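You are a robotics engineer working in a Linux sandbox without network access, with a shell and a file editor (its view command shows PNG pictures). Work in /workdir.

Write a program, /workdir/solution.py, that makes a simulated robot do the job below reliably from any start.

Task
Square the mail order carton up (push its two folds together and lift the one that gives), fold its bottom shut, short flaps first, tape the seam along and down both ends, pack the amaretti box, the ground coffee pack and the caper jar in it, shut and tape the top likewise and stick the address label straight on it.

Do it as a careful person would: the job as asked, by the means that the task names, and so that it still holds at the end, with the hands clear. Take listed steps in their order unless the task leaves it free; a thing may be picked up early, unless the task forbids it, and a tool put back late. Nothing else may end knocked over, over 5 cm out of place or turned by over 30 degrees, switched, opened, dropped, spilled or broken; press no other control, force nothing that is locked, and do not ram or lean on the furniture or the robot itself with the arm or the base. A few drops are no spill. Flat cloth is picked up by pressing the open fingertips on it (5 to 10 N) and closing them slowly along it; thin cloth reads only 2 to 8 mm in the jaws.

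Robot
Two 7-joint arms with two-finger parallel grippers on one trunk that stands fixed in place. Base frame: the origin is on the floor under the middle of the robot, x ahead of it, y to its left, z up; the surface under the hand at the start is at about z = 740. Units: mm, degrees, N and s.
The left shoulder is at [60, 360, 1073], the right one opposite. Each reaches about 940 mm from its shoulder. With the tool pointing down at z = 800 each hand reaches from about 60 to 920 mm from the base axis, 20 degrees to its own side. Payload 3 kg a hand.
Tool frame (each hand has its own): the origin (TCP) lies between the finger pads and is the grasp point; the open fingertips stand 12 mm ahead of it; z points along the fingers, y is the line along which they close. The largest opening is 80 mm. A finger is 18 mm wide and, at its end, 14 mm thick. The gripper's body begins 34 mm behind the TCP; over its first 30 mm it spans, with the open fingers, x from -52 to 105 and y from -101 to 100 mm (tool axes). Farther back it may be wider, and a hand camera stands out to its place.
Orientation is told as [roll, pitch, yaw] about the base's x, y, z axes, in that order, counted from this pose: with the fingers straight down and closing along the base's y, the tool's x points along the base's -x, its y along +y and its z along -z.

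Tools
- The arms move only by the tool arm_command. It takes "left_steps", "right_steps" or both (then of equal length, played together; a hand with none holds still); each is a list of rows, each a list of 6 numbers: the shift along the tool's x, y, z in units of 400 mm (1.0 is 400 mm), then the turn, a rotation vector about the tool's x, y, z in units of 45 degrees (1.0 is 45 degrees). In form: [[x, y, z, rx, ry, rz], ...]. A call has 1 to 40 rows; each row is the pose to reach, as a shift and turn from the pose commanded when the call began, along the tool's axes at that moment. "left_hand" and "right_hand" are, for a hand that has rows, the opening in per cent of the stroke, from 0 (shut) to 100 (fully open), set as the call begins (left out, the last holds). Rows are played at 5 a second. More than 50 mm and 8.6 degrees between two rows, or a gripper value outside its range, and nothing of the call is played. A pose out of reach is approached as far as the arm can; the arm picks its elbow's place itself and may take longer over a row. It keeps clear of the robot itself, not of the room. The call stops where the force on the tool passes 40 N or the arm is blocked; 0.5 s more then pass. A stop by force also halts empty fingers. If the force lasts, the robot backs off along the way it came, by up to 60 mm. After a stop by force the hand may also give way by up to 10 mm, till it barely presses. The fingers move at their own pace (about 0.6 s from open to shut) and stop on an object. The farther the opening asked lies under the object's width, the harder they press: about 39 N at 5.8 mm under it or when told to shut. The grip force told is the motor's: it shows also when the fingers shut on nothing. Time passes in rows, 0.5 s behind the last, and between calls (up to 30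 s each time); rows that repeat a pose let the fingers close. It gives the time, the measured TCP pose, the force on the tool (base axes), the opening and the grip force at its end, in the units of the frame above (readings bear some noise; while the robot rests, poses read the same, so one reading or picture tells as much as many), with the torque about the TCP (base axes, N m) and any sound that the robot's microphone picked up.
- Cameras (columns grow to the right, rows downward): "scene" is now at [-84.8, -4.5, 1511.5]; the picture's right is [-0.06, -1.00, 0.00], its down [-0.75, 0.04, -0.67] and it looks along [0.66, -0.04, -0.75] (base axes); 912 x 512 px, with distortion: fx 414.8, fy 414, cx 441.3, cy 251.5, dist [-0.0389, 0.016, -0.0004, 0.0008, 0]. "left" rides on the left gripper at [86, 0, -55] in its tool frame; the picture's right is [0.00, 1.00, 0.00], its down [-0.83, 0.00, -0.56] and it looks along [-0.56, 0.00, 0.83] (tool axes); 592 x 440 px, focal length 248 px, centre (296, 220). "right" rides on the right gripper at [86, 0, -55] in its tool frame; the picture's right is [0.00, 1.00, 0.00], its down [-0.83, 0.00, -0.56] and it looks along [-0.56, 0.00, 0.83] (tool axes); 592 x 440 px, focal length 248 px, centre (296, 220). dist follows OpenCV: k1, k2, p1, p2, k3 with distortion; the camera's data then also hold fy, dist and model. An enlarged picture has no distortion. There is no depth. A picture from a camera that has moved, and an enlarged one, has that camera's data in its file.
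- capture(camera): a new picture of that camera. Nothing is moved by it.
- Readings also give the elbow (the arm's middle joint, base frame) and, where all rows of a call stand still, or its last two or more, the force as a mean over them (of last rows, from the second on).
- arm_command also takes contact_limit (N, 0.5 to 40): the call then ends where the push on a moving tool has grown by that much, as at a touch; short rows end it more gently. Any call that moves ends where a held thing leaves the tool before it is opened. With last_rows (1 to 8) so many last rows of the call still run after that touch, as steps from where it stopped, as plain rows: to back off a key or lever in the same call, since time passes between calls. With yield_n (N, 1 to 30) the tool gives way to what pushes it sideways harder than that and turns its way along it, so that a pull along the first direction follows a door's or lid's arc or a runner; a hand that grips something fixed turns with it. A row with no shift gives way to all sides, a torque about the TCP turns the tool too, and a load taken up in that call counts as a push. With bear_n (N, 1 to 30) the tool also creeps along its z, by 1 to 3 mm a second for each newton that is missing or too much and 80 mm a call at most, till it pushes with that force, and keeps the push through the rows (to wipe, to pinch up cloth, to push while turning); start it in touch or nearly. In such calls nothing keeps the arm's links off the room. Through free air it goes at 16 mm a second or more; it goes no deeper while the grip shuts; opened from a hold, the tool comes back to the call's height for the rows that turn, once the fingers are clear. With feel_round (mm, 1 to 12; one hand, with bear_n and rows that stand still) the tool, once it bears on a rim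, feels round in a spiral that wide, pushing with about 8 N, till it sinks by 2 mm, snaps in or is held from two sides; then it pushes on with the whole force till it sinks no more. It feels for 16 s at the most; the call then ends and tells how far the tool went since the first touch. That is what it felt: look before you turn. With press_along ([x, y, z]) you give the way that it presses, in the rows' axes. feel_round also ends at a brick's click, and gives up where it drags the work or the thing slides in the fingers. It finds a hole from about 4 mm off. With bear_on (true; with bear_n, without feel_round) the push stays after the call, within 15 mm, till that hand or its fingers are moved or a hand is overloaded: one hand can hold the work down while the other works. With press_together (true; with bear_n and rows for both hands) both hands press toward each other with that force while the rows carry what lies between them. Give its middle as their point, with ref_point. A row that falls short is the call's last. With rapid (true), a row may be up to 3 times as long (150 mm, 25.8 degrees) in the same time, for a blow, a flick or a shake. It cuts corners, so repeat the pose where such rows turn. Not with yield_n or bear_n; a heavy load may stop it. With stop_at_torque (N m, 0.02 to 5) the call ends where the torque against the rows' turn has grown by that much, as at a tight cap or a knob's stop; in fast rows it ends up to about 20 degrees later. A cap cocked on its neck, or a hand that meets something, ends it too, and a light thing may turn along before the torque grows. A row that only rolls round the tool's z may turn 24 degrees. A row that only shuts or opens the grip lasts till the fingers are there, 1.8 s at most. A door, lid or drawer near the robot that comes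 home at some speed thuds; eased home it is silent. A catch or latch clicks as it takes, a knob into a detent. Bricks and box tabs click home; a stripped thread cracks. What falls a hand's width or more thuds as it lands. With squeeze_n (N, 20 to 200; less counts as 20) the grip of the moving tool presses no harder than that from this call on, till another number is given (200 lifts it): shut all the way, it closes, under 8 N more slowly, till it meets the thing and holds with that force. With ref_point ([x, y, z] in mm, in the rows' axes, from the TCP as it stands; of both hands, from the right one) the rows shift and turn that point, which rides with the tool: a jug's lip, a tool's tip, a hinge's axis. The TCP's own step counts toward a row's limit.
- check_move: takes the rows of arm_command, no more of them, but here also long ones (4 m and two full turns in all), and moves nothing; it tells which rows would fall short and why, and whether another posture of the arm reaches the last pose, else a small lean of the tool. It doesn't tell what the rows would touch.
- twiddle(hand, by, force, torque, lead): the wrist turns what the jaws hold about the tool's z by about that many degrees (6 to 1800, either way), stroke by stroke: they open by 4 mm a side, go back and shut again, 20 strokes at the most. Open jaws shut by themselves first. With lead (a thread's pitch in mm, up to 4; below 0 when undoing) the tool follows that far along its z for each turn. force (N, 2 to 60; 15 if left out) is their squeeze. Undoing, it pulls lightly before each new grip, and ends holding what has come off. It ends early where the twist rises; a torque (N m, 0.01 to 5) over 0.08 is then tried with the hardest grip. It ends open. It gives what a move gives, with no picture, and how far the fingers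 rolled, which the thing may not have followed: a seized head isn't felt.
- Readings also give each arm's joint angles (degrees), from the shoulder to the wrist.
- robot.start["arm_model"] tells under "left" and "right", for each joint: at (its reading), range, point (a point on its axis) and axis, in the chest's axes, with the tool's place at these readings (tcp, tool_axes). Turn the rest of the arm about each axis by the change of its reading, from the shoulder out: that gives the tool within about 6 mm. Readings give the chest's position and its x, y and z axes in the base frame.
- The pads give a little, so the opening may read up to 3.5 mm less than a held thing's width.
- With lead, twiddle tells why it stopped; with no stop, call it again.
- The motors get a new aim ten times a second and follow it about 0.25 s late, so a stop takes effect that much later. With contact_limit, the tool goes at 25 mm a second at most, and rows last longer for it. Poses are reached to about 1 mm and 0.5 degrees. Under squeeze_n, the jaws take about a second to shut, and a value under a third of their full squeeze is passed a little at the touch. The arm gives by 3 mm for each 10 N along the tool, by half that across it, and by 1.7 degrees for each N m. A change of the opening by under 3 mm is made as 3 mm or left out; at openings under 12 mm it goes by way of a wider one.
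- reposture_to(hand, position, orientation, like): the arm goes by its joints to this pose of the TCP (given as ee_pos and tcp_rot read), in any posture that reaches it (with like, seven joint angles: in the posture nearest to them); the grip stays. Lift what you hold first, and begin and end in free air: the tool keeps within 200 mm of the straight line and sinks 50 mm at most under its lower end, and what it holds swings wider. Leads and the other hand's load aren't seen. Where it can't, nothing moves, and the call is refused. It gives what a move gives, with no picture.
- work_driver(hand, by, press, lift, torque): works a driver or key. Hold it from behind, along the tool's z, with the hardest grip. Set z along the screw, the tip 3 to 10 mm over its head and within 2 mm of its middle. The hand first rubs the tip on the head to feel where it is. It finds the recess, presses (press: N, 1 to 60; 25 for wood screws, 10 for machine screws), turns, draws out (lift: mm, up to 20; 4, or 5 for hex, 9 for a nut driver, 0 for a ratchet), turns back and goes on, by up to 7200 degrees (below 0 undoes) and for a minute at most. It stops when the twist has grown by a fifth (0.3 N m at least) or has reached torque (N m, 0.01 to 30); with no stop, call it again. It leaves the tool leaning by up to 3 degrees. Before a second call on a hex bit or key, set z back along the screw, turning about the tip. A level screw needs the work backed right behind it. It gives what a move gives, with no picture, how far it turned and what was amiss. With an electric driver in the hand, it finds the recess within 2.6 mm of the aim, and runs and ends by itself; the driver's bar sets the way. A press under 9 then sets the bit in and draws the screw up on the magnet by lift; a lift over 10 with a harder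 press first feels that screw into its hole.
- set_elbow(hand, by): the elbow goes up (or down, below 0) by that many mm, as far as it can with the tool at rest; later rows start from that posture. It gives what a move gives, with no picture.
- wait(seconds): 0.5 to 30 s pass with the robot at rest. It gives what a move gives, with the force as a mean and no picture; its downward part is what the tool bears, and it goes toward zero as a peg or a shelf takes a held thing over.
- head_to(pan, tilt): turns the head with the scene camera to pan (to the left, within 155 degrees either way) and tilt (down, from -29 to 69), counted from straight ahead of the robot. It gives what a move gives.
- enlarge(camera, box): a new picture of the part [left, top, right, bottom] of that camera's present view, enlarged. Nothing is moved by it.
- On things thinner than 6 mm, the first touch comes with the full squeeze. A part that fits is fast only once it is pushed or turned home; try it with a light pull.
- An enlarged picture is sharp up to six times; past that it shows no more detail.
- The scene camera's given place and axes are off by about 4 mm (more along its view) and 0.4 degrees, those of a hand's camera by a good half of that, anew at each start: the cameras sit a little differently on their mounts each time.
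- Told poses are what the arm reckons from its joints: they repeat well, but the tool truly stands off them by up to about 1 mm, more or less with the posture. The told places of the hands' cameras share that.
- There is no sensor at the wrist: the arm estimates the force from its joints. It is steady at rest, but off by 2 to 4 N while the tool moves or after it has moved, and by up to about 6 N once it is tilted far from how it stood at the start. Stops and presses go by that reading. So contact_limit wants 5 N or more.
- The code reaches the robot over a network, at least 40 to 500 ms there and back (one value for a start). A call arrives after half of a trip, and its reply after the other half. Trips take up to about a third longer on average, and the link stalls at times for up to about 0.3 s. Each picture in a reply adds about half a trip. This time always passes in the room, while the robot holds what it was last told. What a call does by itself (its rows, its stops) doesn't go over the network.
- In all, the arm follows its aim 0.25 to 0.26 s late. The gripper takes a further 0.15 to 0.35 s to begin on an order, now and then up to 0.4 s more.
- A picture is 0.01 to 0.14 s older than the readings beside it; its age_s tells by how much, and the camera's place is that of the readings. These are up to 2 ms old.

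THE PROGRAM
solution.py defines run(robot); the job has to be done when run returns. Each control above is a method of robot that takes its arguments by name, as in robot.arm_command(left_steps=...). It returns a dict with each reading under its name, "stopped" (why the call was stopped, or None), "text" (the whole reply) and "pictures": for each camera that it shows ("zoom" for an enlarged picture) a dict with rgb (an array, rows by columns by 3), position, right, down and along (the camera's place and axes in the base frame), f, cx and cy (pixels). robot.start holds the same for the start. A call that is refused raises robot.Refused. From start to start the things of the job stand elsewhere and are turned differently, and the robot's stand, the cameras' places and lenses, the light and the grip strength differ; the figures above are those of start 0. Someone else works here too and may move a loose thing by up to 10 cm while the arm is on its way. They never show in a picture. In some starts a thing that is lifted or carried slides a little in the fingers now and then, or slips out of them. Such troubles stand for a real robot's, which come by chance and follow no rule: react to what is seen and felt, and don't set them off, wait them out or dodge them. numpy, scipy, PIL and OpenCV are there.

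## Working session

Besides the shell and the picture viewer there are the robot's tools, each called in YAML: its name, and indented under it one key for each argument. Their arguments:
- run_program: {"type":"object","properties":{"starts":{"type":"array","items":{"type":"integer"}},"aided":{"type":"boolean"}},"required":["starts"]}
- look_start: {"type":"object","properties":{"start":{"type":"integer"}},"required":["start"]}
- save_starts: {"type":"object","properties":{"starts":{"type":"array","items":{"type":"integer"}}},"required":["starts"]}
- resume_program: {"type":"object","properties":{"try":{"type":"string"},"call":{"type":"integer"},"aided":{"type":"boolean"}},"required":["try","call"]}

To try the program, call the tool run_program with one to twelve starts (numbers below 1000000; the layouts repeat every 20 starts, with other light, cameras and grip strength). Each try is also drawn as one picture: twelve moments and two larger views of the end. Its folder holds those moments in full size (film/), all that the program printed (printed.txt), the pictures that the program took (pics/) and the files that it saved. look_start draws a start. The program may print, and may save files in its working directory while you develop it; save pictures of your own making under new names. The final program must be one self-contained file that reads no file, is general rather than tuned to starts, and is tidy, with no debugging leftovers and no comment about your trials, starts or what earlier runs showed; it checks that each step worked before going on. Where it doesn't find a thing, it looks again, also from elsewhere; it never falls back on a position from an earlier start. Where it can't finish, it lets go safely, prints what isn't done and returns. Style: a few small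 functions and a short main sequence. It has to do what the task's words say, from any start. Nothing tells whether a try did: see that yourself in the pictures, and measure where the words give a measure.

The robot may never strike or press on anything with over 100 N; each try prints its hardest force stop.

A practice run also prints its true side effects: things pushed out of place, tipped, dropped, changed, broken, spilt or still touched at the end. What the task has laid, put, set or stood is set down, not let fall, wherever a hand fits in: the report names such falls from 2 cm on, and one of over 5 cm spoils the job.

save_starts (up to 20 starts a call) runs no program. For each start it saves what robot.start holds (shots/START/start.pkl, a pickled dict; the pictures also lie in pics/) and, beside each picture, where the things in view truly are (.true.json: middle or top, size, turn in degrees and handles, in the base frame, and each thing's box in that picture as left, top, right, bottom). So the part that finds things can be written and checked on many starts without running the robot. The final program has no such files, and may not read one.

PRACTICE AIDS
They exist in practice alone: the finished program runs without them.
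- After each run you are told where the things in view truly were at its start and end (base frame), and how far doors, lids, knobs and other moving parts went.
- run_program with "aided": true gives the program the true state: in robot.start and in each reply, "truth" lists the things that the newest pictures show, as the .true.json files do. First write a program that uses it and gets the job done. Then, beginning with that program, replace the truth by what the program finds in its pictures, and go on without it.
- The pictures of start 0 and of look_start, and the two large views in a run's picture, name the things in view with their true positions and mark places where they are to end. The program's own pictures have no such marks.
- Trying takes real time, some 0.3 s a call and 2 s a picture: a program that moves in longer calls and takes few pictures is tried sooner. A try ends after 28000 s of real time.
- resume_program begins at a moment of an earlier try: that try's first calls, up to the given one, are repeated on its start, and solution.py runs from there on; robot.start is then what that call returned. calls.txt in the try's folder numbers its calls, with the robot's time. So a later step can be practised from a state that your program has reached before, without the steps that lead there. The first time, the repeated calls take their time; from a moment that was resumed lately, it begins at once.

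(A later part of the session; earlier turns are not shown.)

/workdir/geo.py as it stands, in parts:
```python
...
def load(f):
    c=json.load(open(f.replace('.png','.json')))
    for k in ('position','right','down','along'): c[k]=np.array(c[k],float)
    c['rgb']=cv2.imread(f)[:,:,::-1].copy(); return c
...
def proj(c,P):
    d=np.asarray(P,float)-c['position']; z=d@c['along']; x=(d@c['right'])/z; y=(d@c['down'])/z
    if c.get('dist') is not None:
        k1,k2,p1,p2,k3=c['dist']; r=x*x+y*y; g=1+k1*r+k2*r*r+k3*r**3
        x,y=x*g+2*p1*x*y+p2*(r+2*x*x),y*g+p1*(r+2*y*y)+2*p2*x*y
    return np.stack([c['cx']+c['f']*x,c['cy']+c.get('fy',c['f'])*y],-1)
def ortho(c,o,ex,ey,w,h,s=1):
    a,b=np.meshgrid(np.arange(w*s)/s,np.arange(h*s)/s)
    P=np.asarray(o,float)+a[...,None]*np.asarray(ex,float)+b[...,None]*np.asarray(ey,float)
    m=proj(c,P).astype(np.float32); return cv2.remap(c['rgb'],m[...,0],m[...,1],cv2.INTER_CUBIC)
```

View /workdir/v/lay.png

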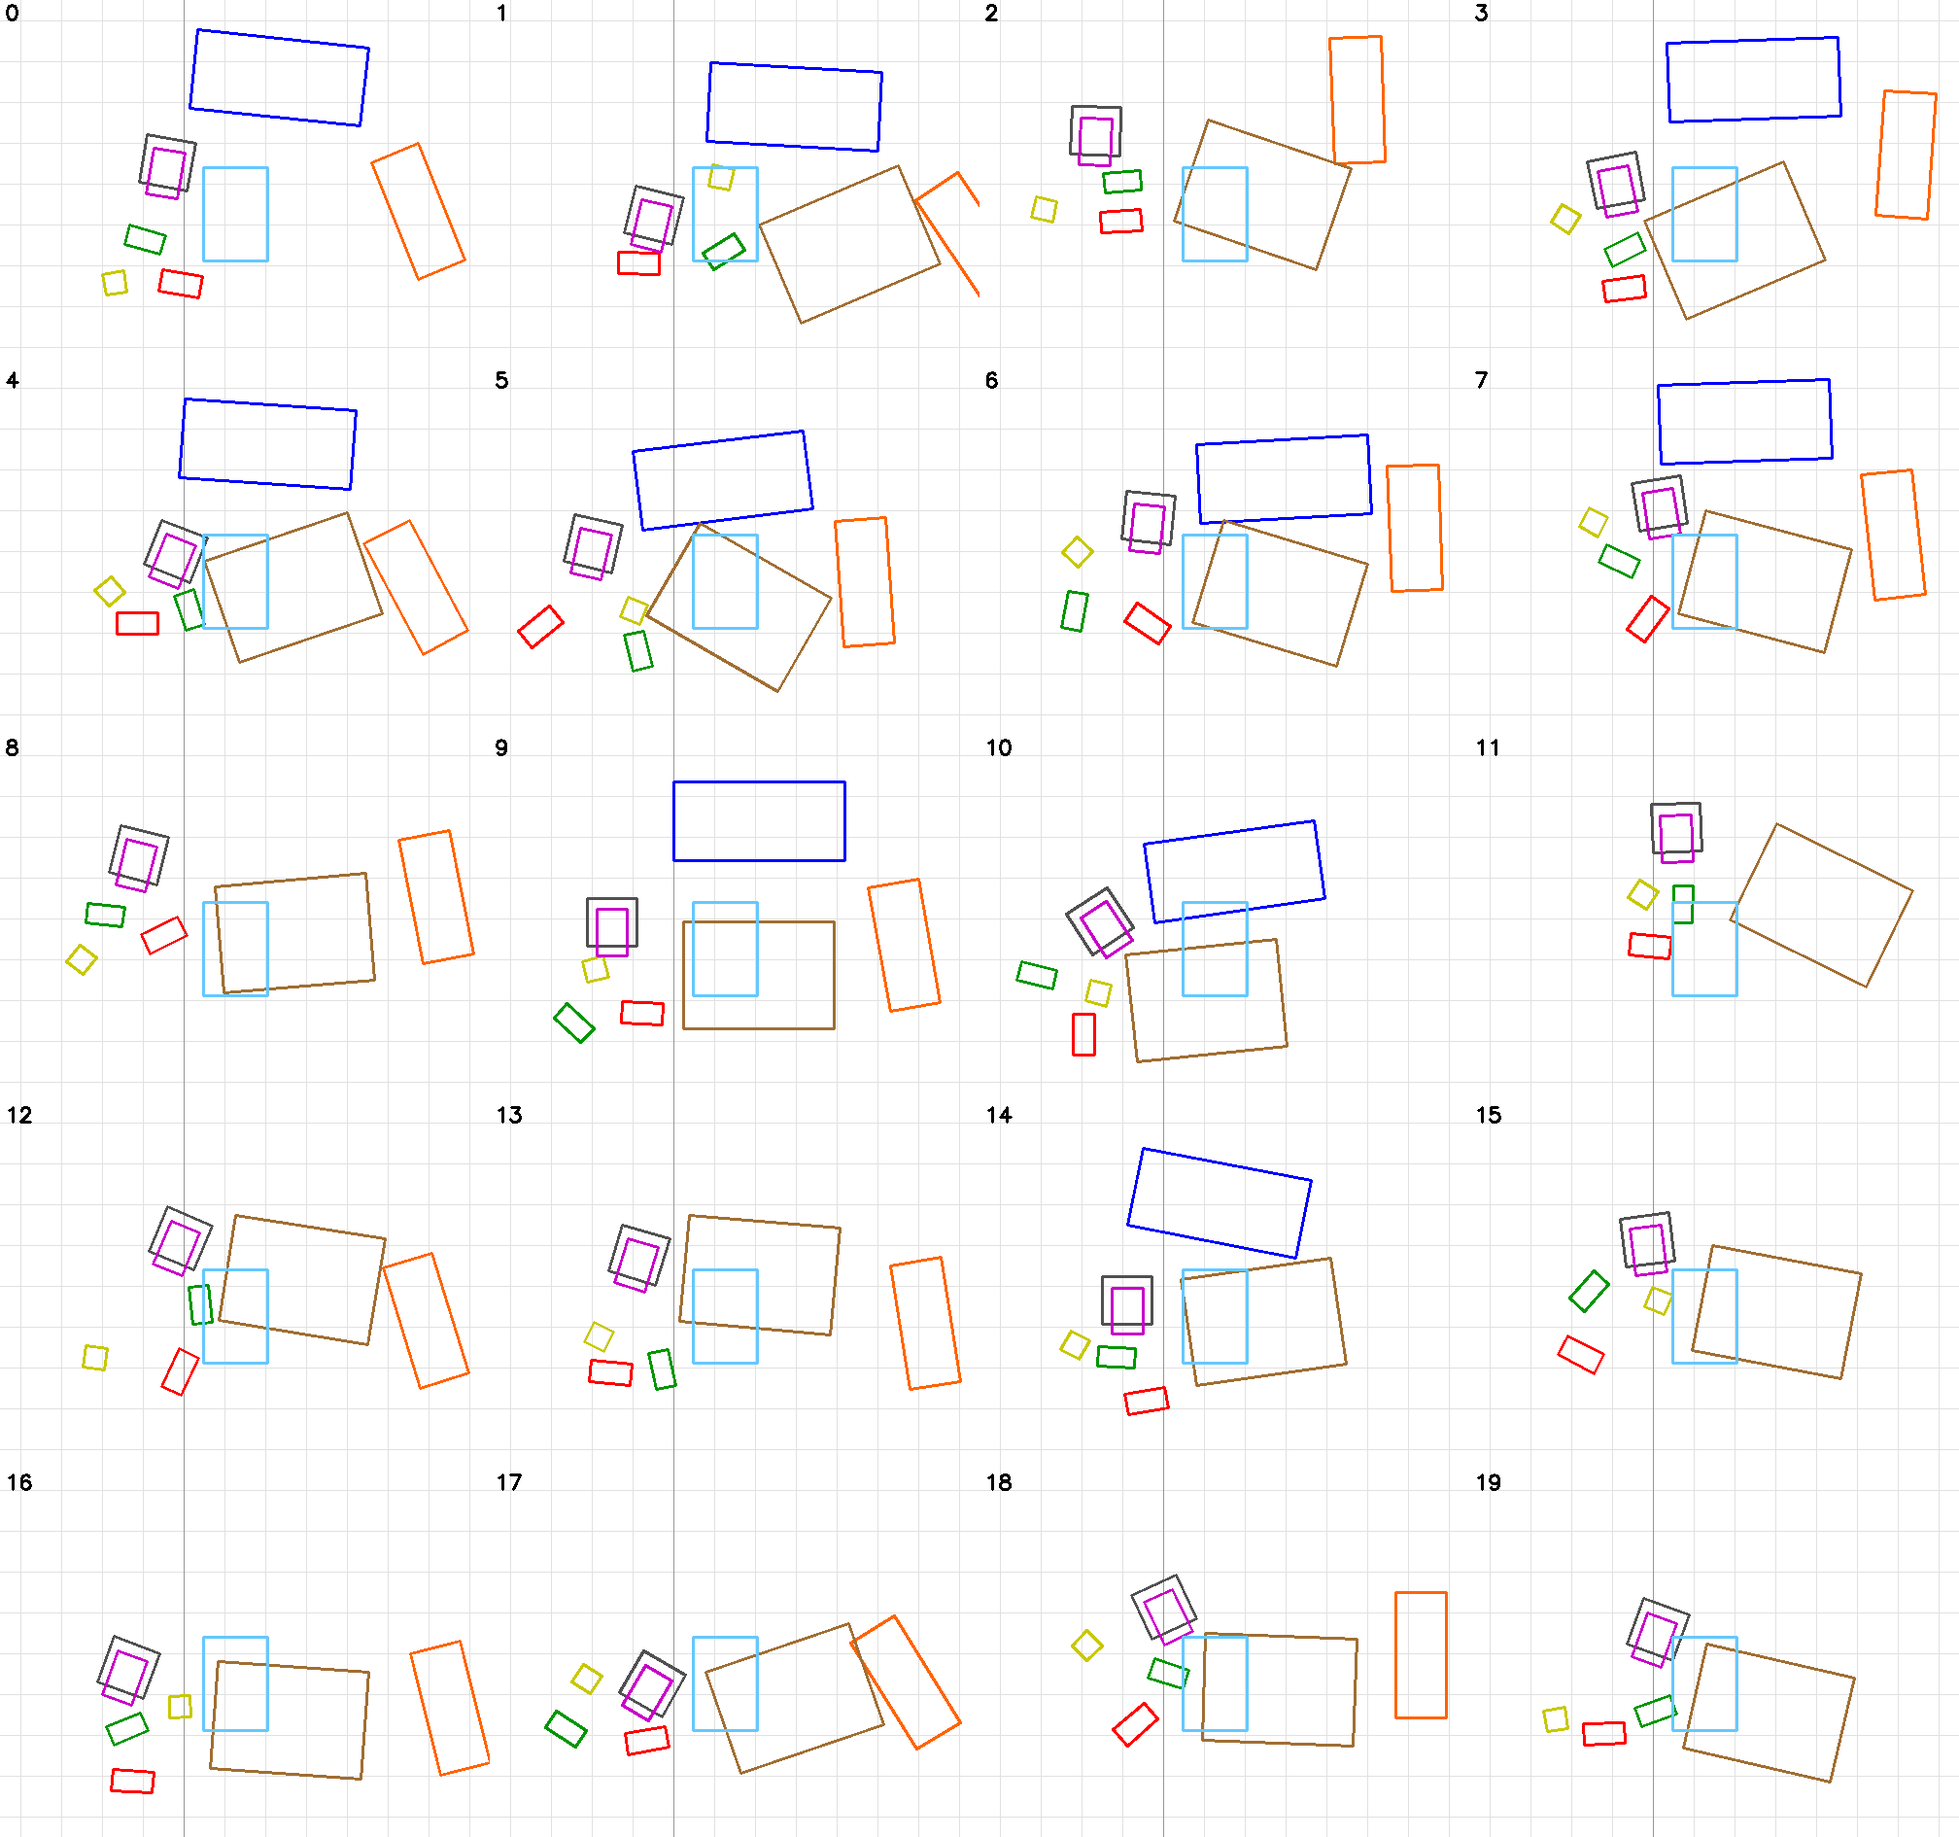

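```bash
cd /workdir && cat lay.py | head -60; python3 - <<'E'
import json,glob
t=json.load(open(glob.glob('shots/9/pics/*scene.true.json')[0]))
print(type(t))
for x in (t if isinstance(t,list) else t['things']): print(x)
E
ls runs/013_start0 runs/013_start0/pics; cat mont.py
```

```text
import json,glob,numpy as np,cv2
S=0.42
def px(x,y): return int((450-y)*S),int((1150-x)*S)
tiles=[]
for s in range(20):
    T={}
    for f in glob.glob(f'shots/{s}/pics/*.true.json'):
        for t in json.load(open(f))['things']: T[t['name']]=t
    try: T.update(json.load(open(f'runs/013_start{s}/truth.json')))
    except Exception: pass
    im=np.full((int(900*S),int(1200*S),3),255,np.uint8)
    for x in range(300,1101,100): cv2.line(im,px(x,450),px(x,-750),(225,225,225))
    for y in range(-700,401,100): cv2.line(im,px(250,y),px(1150,y),(225,225,225) if y else (150,150,150))
    def rect(c,a,b,yaw,col,off=0):
        e=np.array([np.cos(np.radians(yaw)),np.sin(np.radians(yaw))]); n=np.array([-e[1],e[0]]); c=np.array(c[:2])+off*e
        cv2.polylines(im,[np.array([px(*(c+i*a/2*e+j*b/2*n)) for i,j in [(1,1),(1,-1),(-1,-1),(-1,1)]])],True,col,2)
    for n,col in [('amaretti box',(0,0,255)),('ground coffee pack',(0,150,0)),('caper jar',(0,200,200)),('label feeder',(80,80,80)),('address label',(200,0,200)),('red tape gun',(0,100,255)),('carton leaflet',(255,0,0))]:
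        if n in T: rect(T[n]['centre'],*T[n]['size'][:2],T[n]['yaw'],col)
    t=T.get('mail order carton')
    if t: rect(t['centre'],370,262,t['yaw'],(50,110,160),75)
    rect((625,-127),228,157,0,(255,200,100))
    cv2.putText(im,str(s),(5,20),0,.7,(0,0,0),2); tiles.append(im)
cv2.imwrite('v/lay.png',np.vstack([np.hstack(tiles[i:i+4]) for i in range(0,20,4)]))
<class 'dict'>
{'name': 'mail order carton', 'centre': [560.0, -135.0, 742.0], 'size': [220.0, 111.0, 4.0], 'yaw': -90.0, 'tilt': 0, 'foot_top_z': [740.0, 743.0]}
{'name': 'amaretti box', 'centre': [468.0, 77.0, 765.0], 'size': [100.0, 52.0, 50.0], 'yaw': 88.0, 'tilt': 0, 'foot_top_z': [740.0, 790.0], 'box': [372, 249, 413, 277]}
{'name': 'mail order carton inside', 'top': [510.0, -135.0, 818.0], 'size': [208.0, 138.0], 'yaw': -90.0}
{'name': 'ground coffee pack', 'centre': [444.0, 243.0, 762.0], 'size': [90.0, 48.0, 45.0], 'yaw': -133.0, 'tilt': 0, 'foot_top_z': [740.0, 785.0], 'box': [308, 256, 349, 294]}
{'name': 'caper jar', 'centre': [576.0, 191.0, 770.0], 'size': [52.0, 52.0, 60.0], 'yaw': 104.0, 'tilt': 0, 'foot_top_z': [740.0, 800.0], 'box': [342, 220, 363, 246]}
{'name': 'address label', 'centre': [665.0, 150.0, 815.0], 'size': [76.0, 114.0, 0.0], 'yaw': -90.0, 'tilt': 0, 'foot_top_z': [814.0, 816.0], 'box': [351, 184, 380, 214]}
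{'name': 'label feeder', 'centre': [691.0, 150.0, 777.0], 'size': [120.0, 118.0, 75.0], 'yaw': -90.0, 'tilt': 0, 'foot_top_z': [740.0, 815.0], 'box': [344, 178, 391, 223]}
{'name': 'mail order carton back bottom flap', 'centre': [466.0, -285.0, 751.0], 'handles': [[436.0, -321.0, 751.0]], 'moves': 'turns', 'axis': [0.0, -1.0, 0.0], 'pivot': [504.0, -285.0, 751.0], 'now': 0.0, 'shut_open': [90.0, 0.0], 'box': [487, 244, 572, 272]}
{'name': 'mail order carton back wall', 'centre': [560.0, -285.0, 751.0], 'moves': 'turns', 'axis': [-1.0, 0.0, 0.0], 'pivot': [560.0, -395.0, 749.0], 'now': 178.0, 'shut_open': [90.0, 0.0], 'box': [479, 215, 565, 250]}
{'name': 'mail order carton front bottom flap', 'centre': [466.0, -135.0, 742.0], 'handles': [[436.0, -99.0, 742.0]], 'moves': 'turns', 'axis': [0.0, 1.0, 0.0], 'pivot': [504.0, -135.0, 742.0], 'now': 0.0, 'shut_open': [90.0, 0.0], 'box': [433, 251, 516, 278]}
{'name': 'mail order carton left bottom flap', 'centre': [470.0, -100.0, 748.0], 'handles': [[440.0, -124.0, 749.0]], 'moves': 'turns', 'axis': [0.0, -1.0, 0.03], 'pivot': [508.0, -100.0, 748.0], 'now': 0.0, 'shut_open': [90.0, 0.0], 'box': [433, 248, 489, 276]}
{'name': 'mail order carton left wall', 'centre': [560.0, -100.0, 748.0], 'moves': 'turns', 'axis': [-1.0, 0.0, 0.0], 'pivot': [560.0, -175.0, 749.0], 'now': 2.0, 'shut_open': [90.0, 0.0], 'box': [429, 220, 486, 253]}
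{'name': 'mail order carton back top flap', 'centre': [654.0, -285.0, 751.0], 'handles': [[684.0, -285.0, 751.0]], 'moves': 'turns', 'axis': [0.0, 1.0, 0.0], 'pivot': [616.0, -285.0, 751.0], 'now': 0.0, 'shut_open': [90.0, 0.0], 'box': [478, 198, 553, 220]}
{'name': 'mail order carton front top flap', 'centre': [654.0, -135.0, 742.0], 'handles': [[684.0, -135.0, 742.0]], 'moves': 'turns', 'axis': [0.0, -1.0, 0.0], 'pivot': [616.0, -135.0, 742.0], 'now': 0.0, 'shut_open': [90.0, 0.0], 'box': [429, 203, 481, 221]}
{'name': 'mail order carton left top flap', 'centre': [650.0, -100.0, 748.0], 'handles': [[680.0, -100.0, 748.0]], 'moves': 'turns', 'axis': [0.0, 1.0, -0.03], 'pivot': [612.0, -100.0, 748.0], 'now': 0.0, 'shut_open': [90.0, 0.0], 'box': [429, 203, 479, 225]}
runs/013_start0:
calls.txt
film
film.png
pics
printed.txt
solution.py
truth.json

runs/013_start0/pics:
000_left.json
000_left.png
000_right.json
000_right.png
000_scene.json
000_scene.png
003_scene.json
003_scene.png
005_left.json
005_left.png
006_right.json
006_right.png
009_right.json
009_right.png
011_right.json
011_right.png
import sys
from PIL import Image, ImageDraw
# mont.py out cols width files...
out,cols,w=sys.argv[1],int(sys.argv[2]),int(sys.argv[3]); fs=sys.argv[4:]
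ims=[Image.open(f).convert('RGB') for f in fs]
ims=[i.resize((w,int(i.height*w/i.width)),Image.LANCZOS) for i in ims]
rows=[ims[i:i+cols] for i in range(0,len(ims),cols)]
H=sum(max(i.height for i in r) for r in rows)
W=Image.new('RGB',(cols*w,H)); y=0; k=0
for r in rows:
    for j,i in enumerate(r):
        W.paste(i,(j*w,y)); ImageDraw.Draw(W).text((j*w+3,y+2),fs[k].split('/')[-1],fill=(255,255,0)); k+=1
    y+=max(i.height for i in r)
W.save(out)
```

```bash
cd /workdir && python3 mont.py v/m.png 2 912 $(for i in 1 2 5 7; do ls runs/013_start$i/pics/*scene.png | sort -V | tail -1; done)
```

```text
(no output)
```

View /workdir/v/m.png

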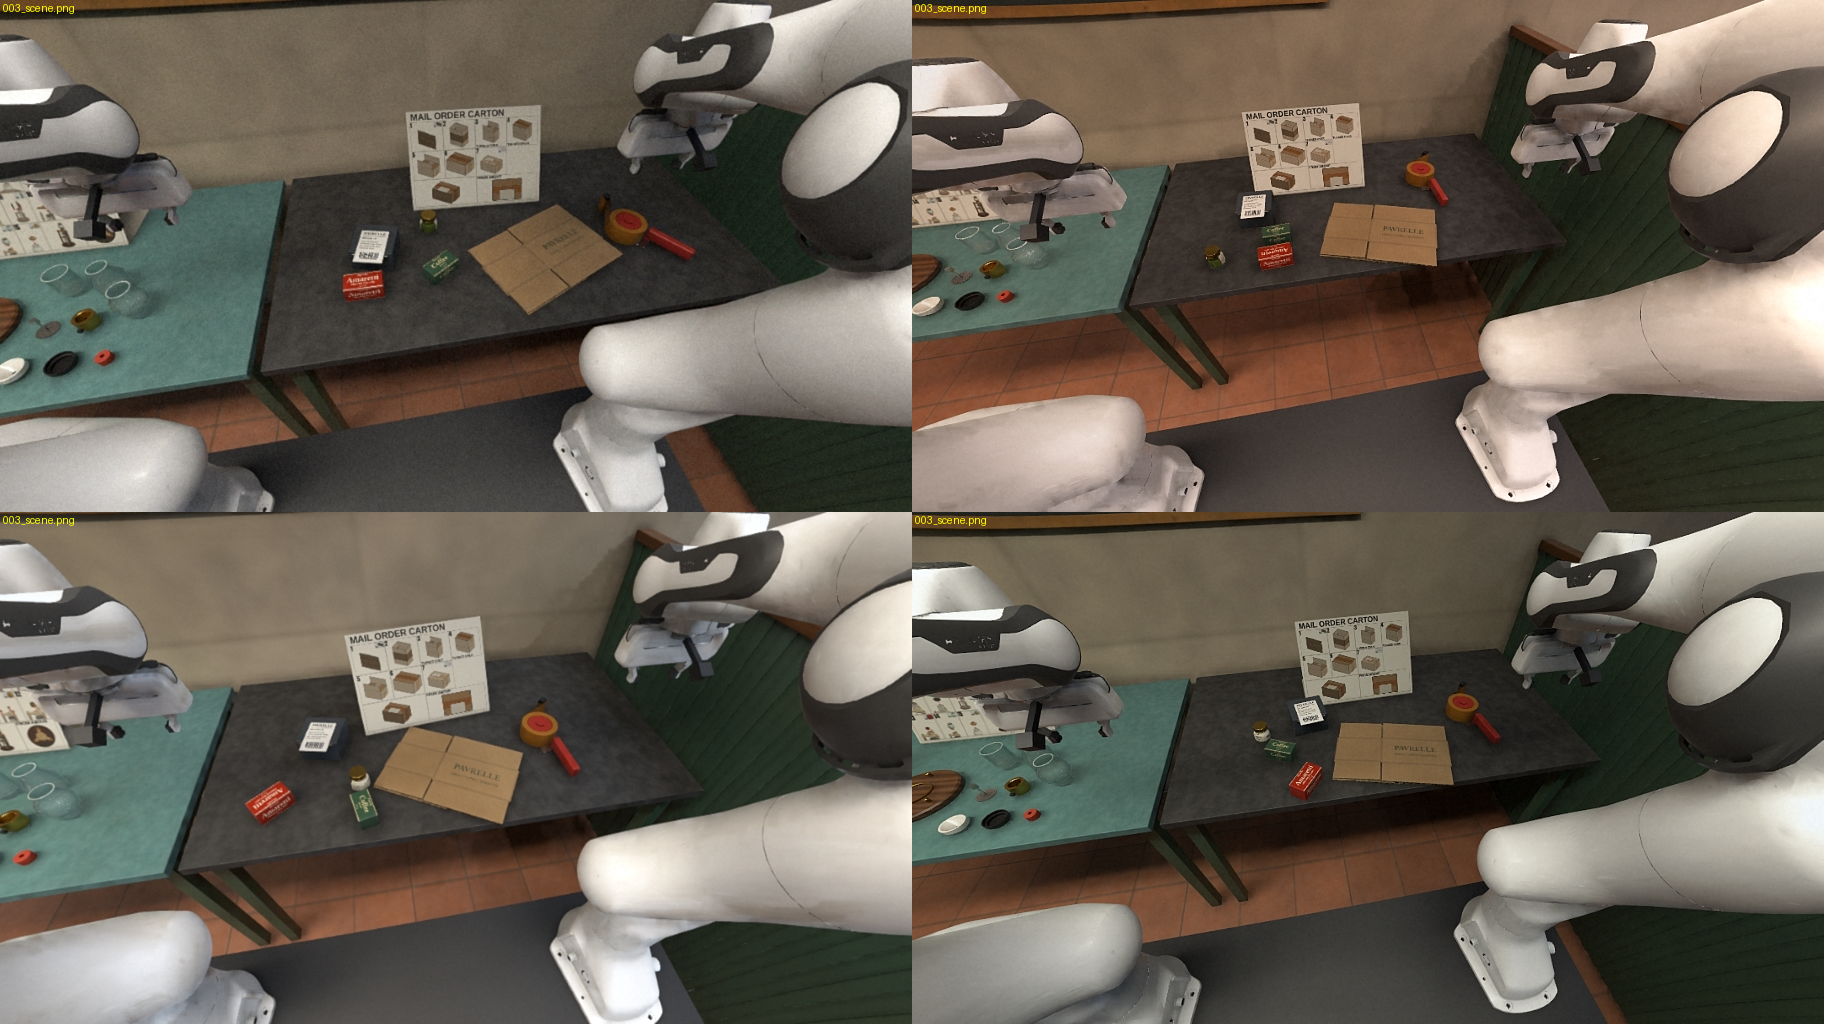

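```bash
cd /workdir && cat > lays.py <<'E'
import json,glob,numpy as np
EDGE=[370,315,520,365,370,370,400,465,510,365,310,515,425,425,380,475,325,425,465,410]
def layout(s):
    T={}
    for f in glob.glob(f'/workdir/shots/{s}/pics/*.true.json'):
        for t in json.load(open(f))['things']: T[t['name']]=t
    try: T.update(json.load(open(f'/workdir/runs/013_start{s}/truth.json')))
    except Exception: pass
    return T
if __name__=='__main__':
  for s in range(20):
    T=layout(s); o='%2d e%d '%(s,EDGE[s])
    t=T.get('mail order carton')
    if t:
        a=np.radians(t['yaw']); o+='C(%d,%d,%d) '%(t['centre'][0]+75*np.cos(a),t['centre'][1]+75*np.sin(a),t['yaw']+90)
    for n,k in [('amaretti box','A'),('ground coffee pack','K'),('caper jar','J'),('label feeder','F'),('red tape gun','G'),('carton leaflet','L')]:
        if n in T: o+='%s(%d,%d,%d) '%(k,*T[n]['centre'][:2],T[n]['yaw'])
    print(o)
  print([ (k,v) for k,v in layout(0).items() if 'wall' in k or 'inside' in k or 'leaf' in k or 'gun' in k])
E
python3 lays.py
```

```text
 0 e370 A(455,7,80) K(563,95,-106) J(456,168,99) F(751,40,-100) G(632,-575,22) L(959,-234,-96) 
 1 e315 C(551,-433,23) A(505,84,-91) K(533,-123,-57) J(715,-117,78) F(622,48,-104) G(566,-731,34) L(888,-296,-93) 
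 2 e520 C(672,-243,-19) A(608,103,94) K(705,99,-86) J(637,291,78) F(829,165,-92) G(905,-477,2) 
 3 e365 C(560,-202,23) A(442,70,-83) K(538,68,-64) J(614,214,-123) F(708,90,-79) G(771,-620,-4) L(954,-248,-88) 
 4 e370 C(610,-268,19) A(522,114,-90) K(555,-15,18) J(601,180,131) F(699,19,-112) G(611,-570,28) L(962,-206,-94) 
 5 e370 C(562,-160,-30) A(514,325,129) K(455,86,-166) J(554,96,-23) F(718,197,-103) G(624,-469,4) L(873,-121,-83) 
 6 e400 C(596,-286,-17) A(522,37,-124) K(553,217,-10) J(698,210,-43) F(781,36,-96) G(756,-617,2) L(876,-297,-87) 
 7 e465 C(624,-275,-15) A(533,12,-36) K(675,82,-115) J(771,145,-119) F(816,-17,-81) G(740,-589,6) L(1017,-226,-88) 
 8 e510 C(663,-272,5) A(659,48,-64) K(708,192,-97) J(599,250,-39) F(855,110,-104) G(752,-619,11) 
 9 e365 C(560,-210,0) A(468,77,88) K(444,243,-133) J(576,191,104) F(691,150,-90) G(634,-566,10) L(939,-210,-90) 
10 e310 C(498,-106,6) A(415,194,180) K(561,309,-104) J(517,158,-14) F(694,154,-57) L(815,-175,-82) 
11 e515 C(732,-413,-26) A(632,7,84) K(734,-74,-1) J(759,24,147) F(922,-58,-88) 
12 e425 C(715,-290,-9) A(489,8,-25) K(653,-42,-174) J(524,216,-8) F(816,7,-113) G(615,-594,17) 
13 e425 C(726,-211,-5) A(487,154,-95) K(496,27,-168) J(575,182,153) F(776,84,-107) G(608,-618,9) 
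14 e380 C(612,-246,8) A(418,40,-80) K(526,114,87) J(555,215,151) F(664,88,-90) L(903,-138,-101) 
15 e475 C(635,-303,-11) A(532,176,-118) K(687,156,-42) J(663,-14,-112) F(813,14,-83) 
16 e325 C(535,-258,-4) A(386,125,-93) K(515,138,112) J(569,9,91) F(665,135,-110) G(565,-654,14) 
17 e425 C(589,-297,19) A(486,65,100) K(514,263,57) J(637,212,-33) F(625,51,-120) G(628,-569,32) 
18 e465 C(610,-284,-2) A(526,67,131) K(649,-14,-108) J(718,186,-45) F(813,-2,-65) G(696,-632,0) 
19 e410 C(554,-284,-13) A(503,119,-88) K(558,-7,-70) J(537,237,99) F(758,-13,-110) 
[('mail order carton inside', {'name': 'mail order carton inside', 'top': [608.0, -127.0, 818.0], 'size': [208.0, 138.0], 'yaw': -147.0}), ('mail order carton back wall', {'name': 'mail order carton back wall', 'centre': [510.0, -251.0, 751.0], 'moves': 'turns', 'axis': [-0.55, 0.83, 0.0], 'pivot': [418.0, -312.0, 749.0], 'now': 178.0, 'shut_open': [90.0, 0.0]}), ('mail order carton right wall', {'name': 'mail order carton right wall', 'centre': [480.0, -271.0, 744.0], 'moves': 'turns', 'axis': [-0.55, 0.83, 0.0], 'pivot': [543.0, -229.0, 743.0], 'now': 2.0, 'shut_open': [90.0, 0.0]}), ('mail order carton left wall', {'name': 'mail order carton left wall', 'centre': [664.0, -149.0, 748.0], 'moves': 'turns', 'axis': [-0.55, 0.83, 0.0], 'pivot': [602.0, -191.0, 749.0], 'now': 2.0, 'shut_open': [90.0, 0.0], 'box': [0, 88, 114, 214]}), ('red tape gun', {'name': 'red tape gun', 'centre': [632.0, -575.0, 769.0], 'size': [307.0, 125.0, 58.0], 'yaw': 22.0, 'tilt': 0, 'foot_top_z': [740.0, 798.0], 'handles': [[551.0, -625.0, 769.0]]}), ('inside', {'name': 'mail order carton inside', 'top': [608.0, -127.0, 818.0], 'size': [208.0, 138.0], 'yaw': -147.0}), ('back wall', {'name': 'mail order carton back wall', 'centre': [510.0, -251.0,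 751.0], 'moves': 'turns', 'axis': [-0.55, 0.83, 0.0], 'pivot': [418.0, -312.0, 749.0], 'now': 178.0, 'shut_open': [90.0, 0.0]}), ('right wall', {'name': 'mail order carton right wall', 'centre': [480.0, -271.0, 744.0], 'moves': 'turns', 'axis': [-0.55, 0.83, 0.0], 'pivot': [543.0, -229.0, 743.0], 'now': 2.0, 'shut_open': [90.0, 0.0]}), ('left wall', {'name': 'mail order carton left wall', 'centre': [664.0, -149.0, 748.0], 'moves': 'turns', 'axis': [-0.55, 0.83, 0.0], 'pivot': [602.0, -191.0, 749.0], 'now': 2.0, 'shut_open': [90.0, 0.0]}), ('carton leaflet', {'name': 'carton leaflet', 'centre': [959.0, -234.0, 873.0], 'size': [420.0, 193.0, 265.0], 'yaw': -96.0, 'tilt': 0, 'foot_top_z': [740.0, 1005.0]})]
```

```bash
cd /workdir && python3 mont.py v/m.png 3 592 runs/013_start1/pics/00[5-9]*.png runs/013_start1/pics/01*.png runs/013_start7/pics/005*.png runs/013_start0/pics/006*.png; cat runs/013_start1/calls.txt | cut -c1-200; awk '/^def run/{f=1} f' runs/013_start1/solution.py; cat runs/013_start1/pics/003_scene.json; cat runs/039_start9/pics/*scene.json | head -c 900
```

```text
1 3.4 s arm_command
2 4.5 s head_to
3 4.7 s capture
4 7.8 s arm_command
5 8.0 s capture
6 8.2 s capture
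7 11.3 s arm_command
8 11.5 s capture
9 14.0 s arm_command
10 14.1 s capture
def run(robot):
    b=Bot(robot)
    b.path(left=[((450,420,1100),R0)],right=[((450,-560,1100),R0)])
    b.note(robot.head_to(pan=-10,tilt=48))
    b.snap('scene')
    b.path(left=[((600,130,1020),rpy(0,25,0))],right=[((600,-560,1020),rpy(0,25,0))])
    b.snap(L); b.snap(Rr)
    b.go(Rr,(620,-230,1050),rpy(0,20,0))
    b.snap(Rr)
    b.go(Rr,(700,-300,1050),rpy(0,-20,0))
    b.snap(Rr)
    json.dump(b.T,open('truth.json','w'))
{"position": [-85.6, -13.9, 1511.9], "right": [-0.1742, -0.9847, 0.0], "down": [-0.7317, 0.1294, -0.6692], "along": [0.659, -0.1166, -0.743], "f": 359.4, "cx": 441.3, "cy": 251.5, "fy": 358.7, "dist": [-0.0389, 0.016, -0.0004, 0.0008, 0], "model": "radial", "age_s": 0.113}cat: 'runs/039_start9/pics/*scene.json': No such file or directory
```

View /workdir/v/m.png

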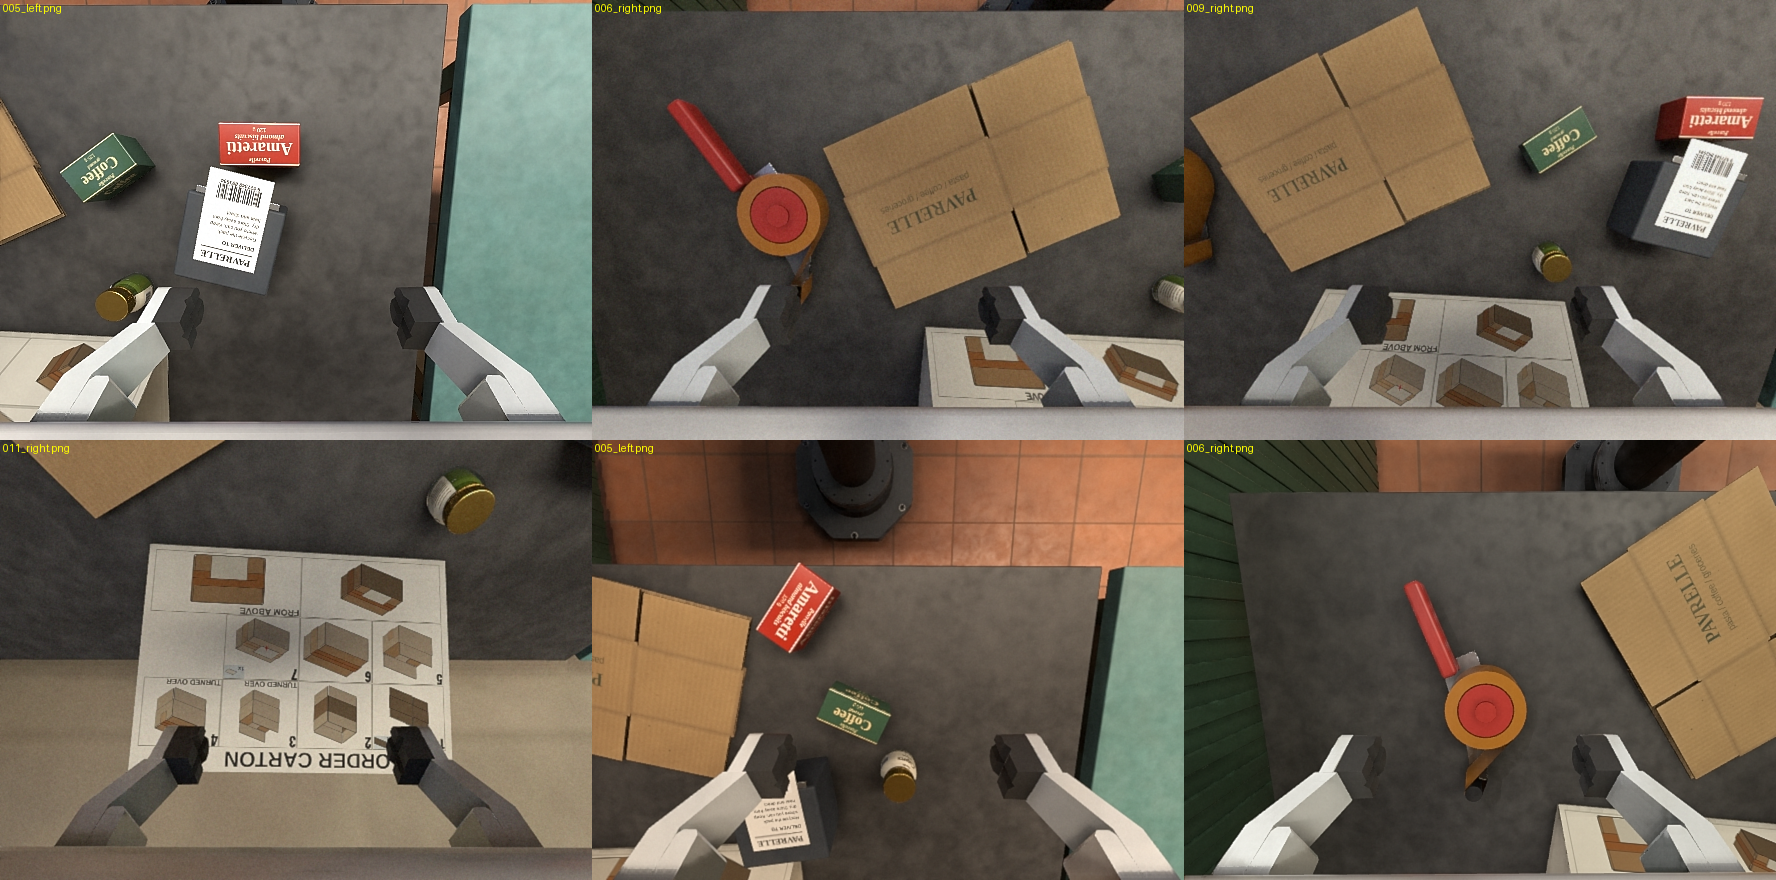

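```bash
cd /workdir
cat > cstat.py <<'E'
import glob,json,numpy as np,cv2
from geo import *
from lays import *
np.set_printoptions(precision=2)
def patch(c,P):
    d=(P-c['position'])@c['along']
    if d.min()<30: return None
    uv=proj(c,P).round().astype(int); h,w=c['rgb'].shape[:2]
    if (uv<2).any() or (uv[:,0]>w-3).any() or (uv[:,1]>h-3).any(): return None
    if w==592 and uv[:,1].max()>283: return None
    return cv2.blur(c['rgb'],(3,3))[uv[:,1],uv[:,0]].astype(float)
def grid(c,yaw,a0,a1,b0,b1,z):
    a,b=np.meshgrid(np.linspace(a0,a1,12),np.linspace(b0,b1,12)); y=np.radians(yaw)
    return np.c_[c[0]+a.ravel()*np.cos(y)-b.ravel()*np.sin(y),c[1]+a.ravel()*np.sin(y)+b.ravel()*np.cos(y),np.full(a.size,z)]
def chroma(p): p=np.log(p+4); return np.stack([p[...,0]-p[...,1],p[...,2]-p[...,1],p[...,1]],-1)
def grey(im):
    q=chroma(cv2.blur(im,(5,5))[::4,::4].reshape(-1,3).astype(float)); q=q[(q[:,2]>3.3)&(q[:,2]<4.8)]
    m=np.array([.05,-.02])
    for r in (.25,.15,.08,.05): m=np.median(q[np.hypot(*(q[:,:2]-m).T)<r,:2],0)
    return np.r_[m,np.median(q[np.hypot(*(q[:,:2]-m).T)<.05,2])]
S={}
for s in range(10):
    T=layout(s)
    for f in sorted(glob.glob(f'runs/013_start{s}/pics/0*.png'))[3:]:
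        c=load(f); g=grey(c['rgb']); k='S' if 'scene' in f else 'H'
        S.setdefault(k+' grey',[]).append(g)
        for n,key,box in [('card','back wall',(-40,40,-40,40,752)),('red','amaretti box',(-40,40,-18,18,790)),('green','ground coffee pack',(-35,35,-16,16,785)),('gold','caper jar',(-10,10,-10,10,800)),('label','address label',(-28,28,-45,45,815)),('hub','red tape gun',(26,46,0,20,798)),('handle','red tape gun',(-130,-50,-20,-12,780)),('roll','red tape gun',(30,42,52,57,794)),('feeder','label feeder',(-40,40,40,50,815))]:
            t=T.get(key) or T.get('mail order carton '+key)
            if not t: continue
            p=patch(c,grid(t['centre'],t.get('yaw',0),*box))
            if p is not None: S.setdefault(k+' '+n,[]).append(np.median(chroma(p),0)-g)
        for n,P in [('floor',grid((EDGE[s]-45,-200),0,-15,15,-100,100,740)),('table',grid((EDGE[s]+25,250),0,-8,8,-50,50,740))]:
            p=patch(c,P)
            if p is not None: S.setdefault(k+' '+n,[]).append(np.median(chroma(p),0)-g)
for k in sorted(S): a=np.array(S[k]); print('%-9s'%k,len(a),'min',a.min(0),'med',np.median(a,0),'max',a.max(0))
E
python3 cstat.py
```

```text
H card    20 min [ 0.15 -0.32  0.46] med [ 0.17 -0.31  0.66] max [ 0.19 -0.28  0.81]
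H feeder  4 min [-0.07  0.04  0.05] med [-0.05  0.06  0.17] max [-0.05  0.08  0.18]
H floor   3 min [ 0.2  -0.22 -0.48] med [ 0.32 -0.21  0.41] max [ 0.33 -0.12  0.49]
H gold    10 min [-0.06 -0.78 -0.03] med [ 0.2  -0.7   0.45] max [ 0.22 -0.1   1.16]
H green   14 min [-0.32 -0.27  0.2 ] med [-0.27 -0.21  0.4 ] max [-0.02  0.    1.11]
H grey    40 min [-0.15 -0.15  3.99] med [ 0.05 -0.07  4.21] max [0.11 0.05 4.53]
H handle  11 min [ 0.77 -0.14 -0.45] med [ 0.88 -0.05  0.05] max [ 1.11 -0.02  0.18]
H hub     14 min [ 0.92 -0.14 -0.25] med [ 1.07 -0.1  -0.18] max [ 1.17 -0.01  0.01]
H label   4 min [-0.04 -0.    0.98] med [-0.04  0.03  1.23] max [-0.01  0.05  1.3 ]
H red     17 min [-0.01 -0.34  0.02] med [ 0.61 -0.1   0.44] max [0.89 0.03 1.17]
H roll    14 min [ 0.34 -0.9   0.46] med [ 0.39 -0.82  0.49] max [ 0.42 -0.54  0.57]
H table   10 min [-0.02 -0.01  0.25] med [-0.01  0.01  0.33] max [0.   0.01 0.42]
S card    10 min [ 0.16 -0.3   0.41] med [ 0.18 -0.3   0.61] max [ 0.19 -0.25  0.71]
S feeder  10 min [-0.06 -0.02 -0.25] med [-0.04  0.03  0.05] max [0.01 0.08 0.44]
S floor   10 min [ 0.33 -0.4  -1.48] med [ 0.41 -0.27 -0.84] max [ 0.47 -0.17 -0.66]
S gold    10 min [ 0.01 -0.93 -0.08] med [ 0.22 -0.8  -0.  ] max [ 0.26 -0.01  0.28]
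S green   10 min [-0.28 -0.26  0.24] med [-0.2  -0.26  0.42] max [-0.13 -0.23  0.51]
S grey    10 min [ 0.03 -0.12  3.91] med [ 0.06 -0.07  4.06] max [ 0.13 -0.05  4.2 ]
S handle  10 min [-0.01 -0.14 -0.58] med [ 1.03 -0.1  -0.38] max [ 1.12  0.09 -0.16]
S hub     10 min [ 0.35 -0.48 -0.62] med [ 1.12 -0.16 -0.34] max [ 1.19 -0.1   0.17]
S label   10 min [-0.03 -0.01  1.12] med [-0.02 -0.    1.16] max [-0.    0.02  1.24]
S red     10 min [ 0.33 -0.28 -0.06] med [ 0.69 -0.23  0.25] max [ 0.78 -0.09  0.47]
S roll    10 min [ 0.42 -0.79 -0.45] med [ 0.61 -0.66  0.08] max [ 1.06 -0.25  0.44]
S table   10 min [-0.01 -0.02 -0.11] med [-0.   -0.01  0.1 ] max [0.01 0.01 0.2 ]
```

```bash
cd /workdir && python3 - <<'E'
from geo import *
from lays import *
ims=[]
for s,f in [(0,'006_right'),(1,'006_right')]:
    c=load(f'runs/013_start{s}/pics/{f}.png'); t=layout(s)['red tape gun']; a=np.radians(t['yaw']); ex=np.array([np.cos(a),np.sin(a),0]); ey=np.array([-np.sin(a),np.cos(a),0])
    for z in (796,775):
        im=ortho(c,np.r_[t['centre'][:2],z]-180*ex+90*ey,ex,-ey,360,180,2)
        for x in range(-160,161,20): cv2.line(im,((x+180)*2,0),((x+180)*2,360),(255,255,255) if x==0 else (90,140,140),1)
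        for y in range(-80,81,20): cv2.line(im,(0,(90-y)*2),(720,(90-y)*2),(255,255,255) if y==0 else (90,140,140),1)
        ims.append(im)
cv2.imwrite('v/m.png',np.vstack([np.hstack(ims[:2]),np.hstack(ims[2:])])[:,:,::-1])
E
```

```text
(no output)
```

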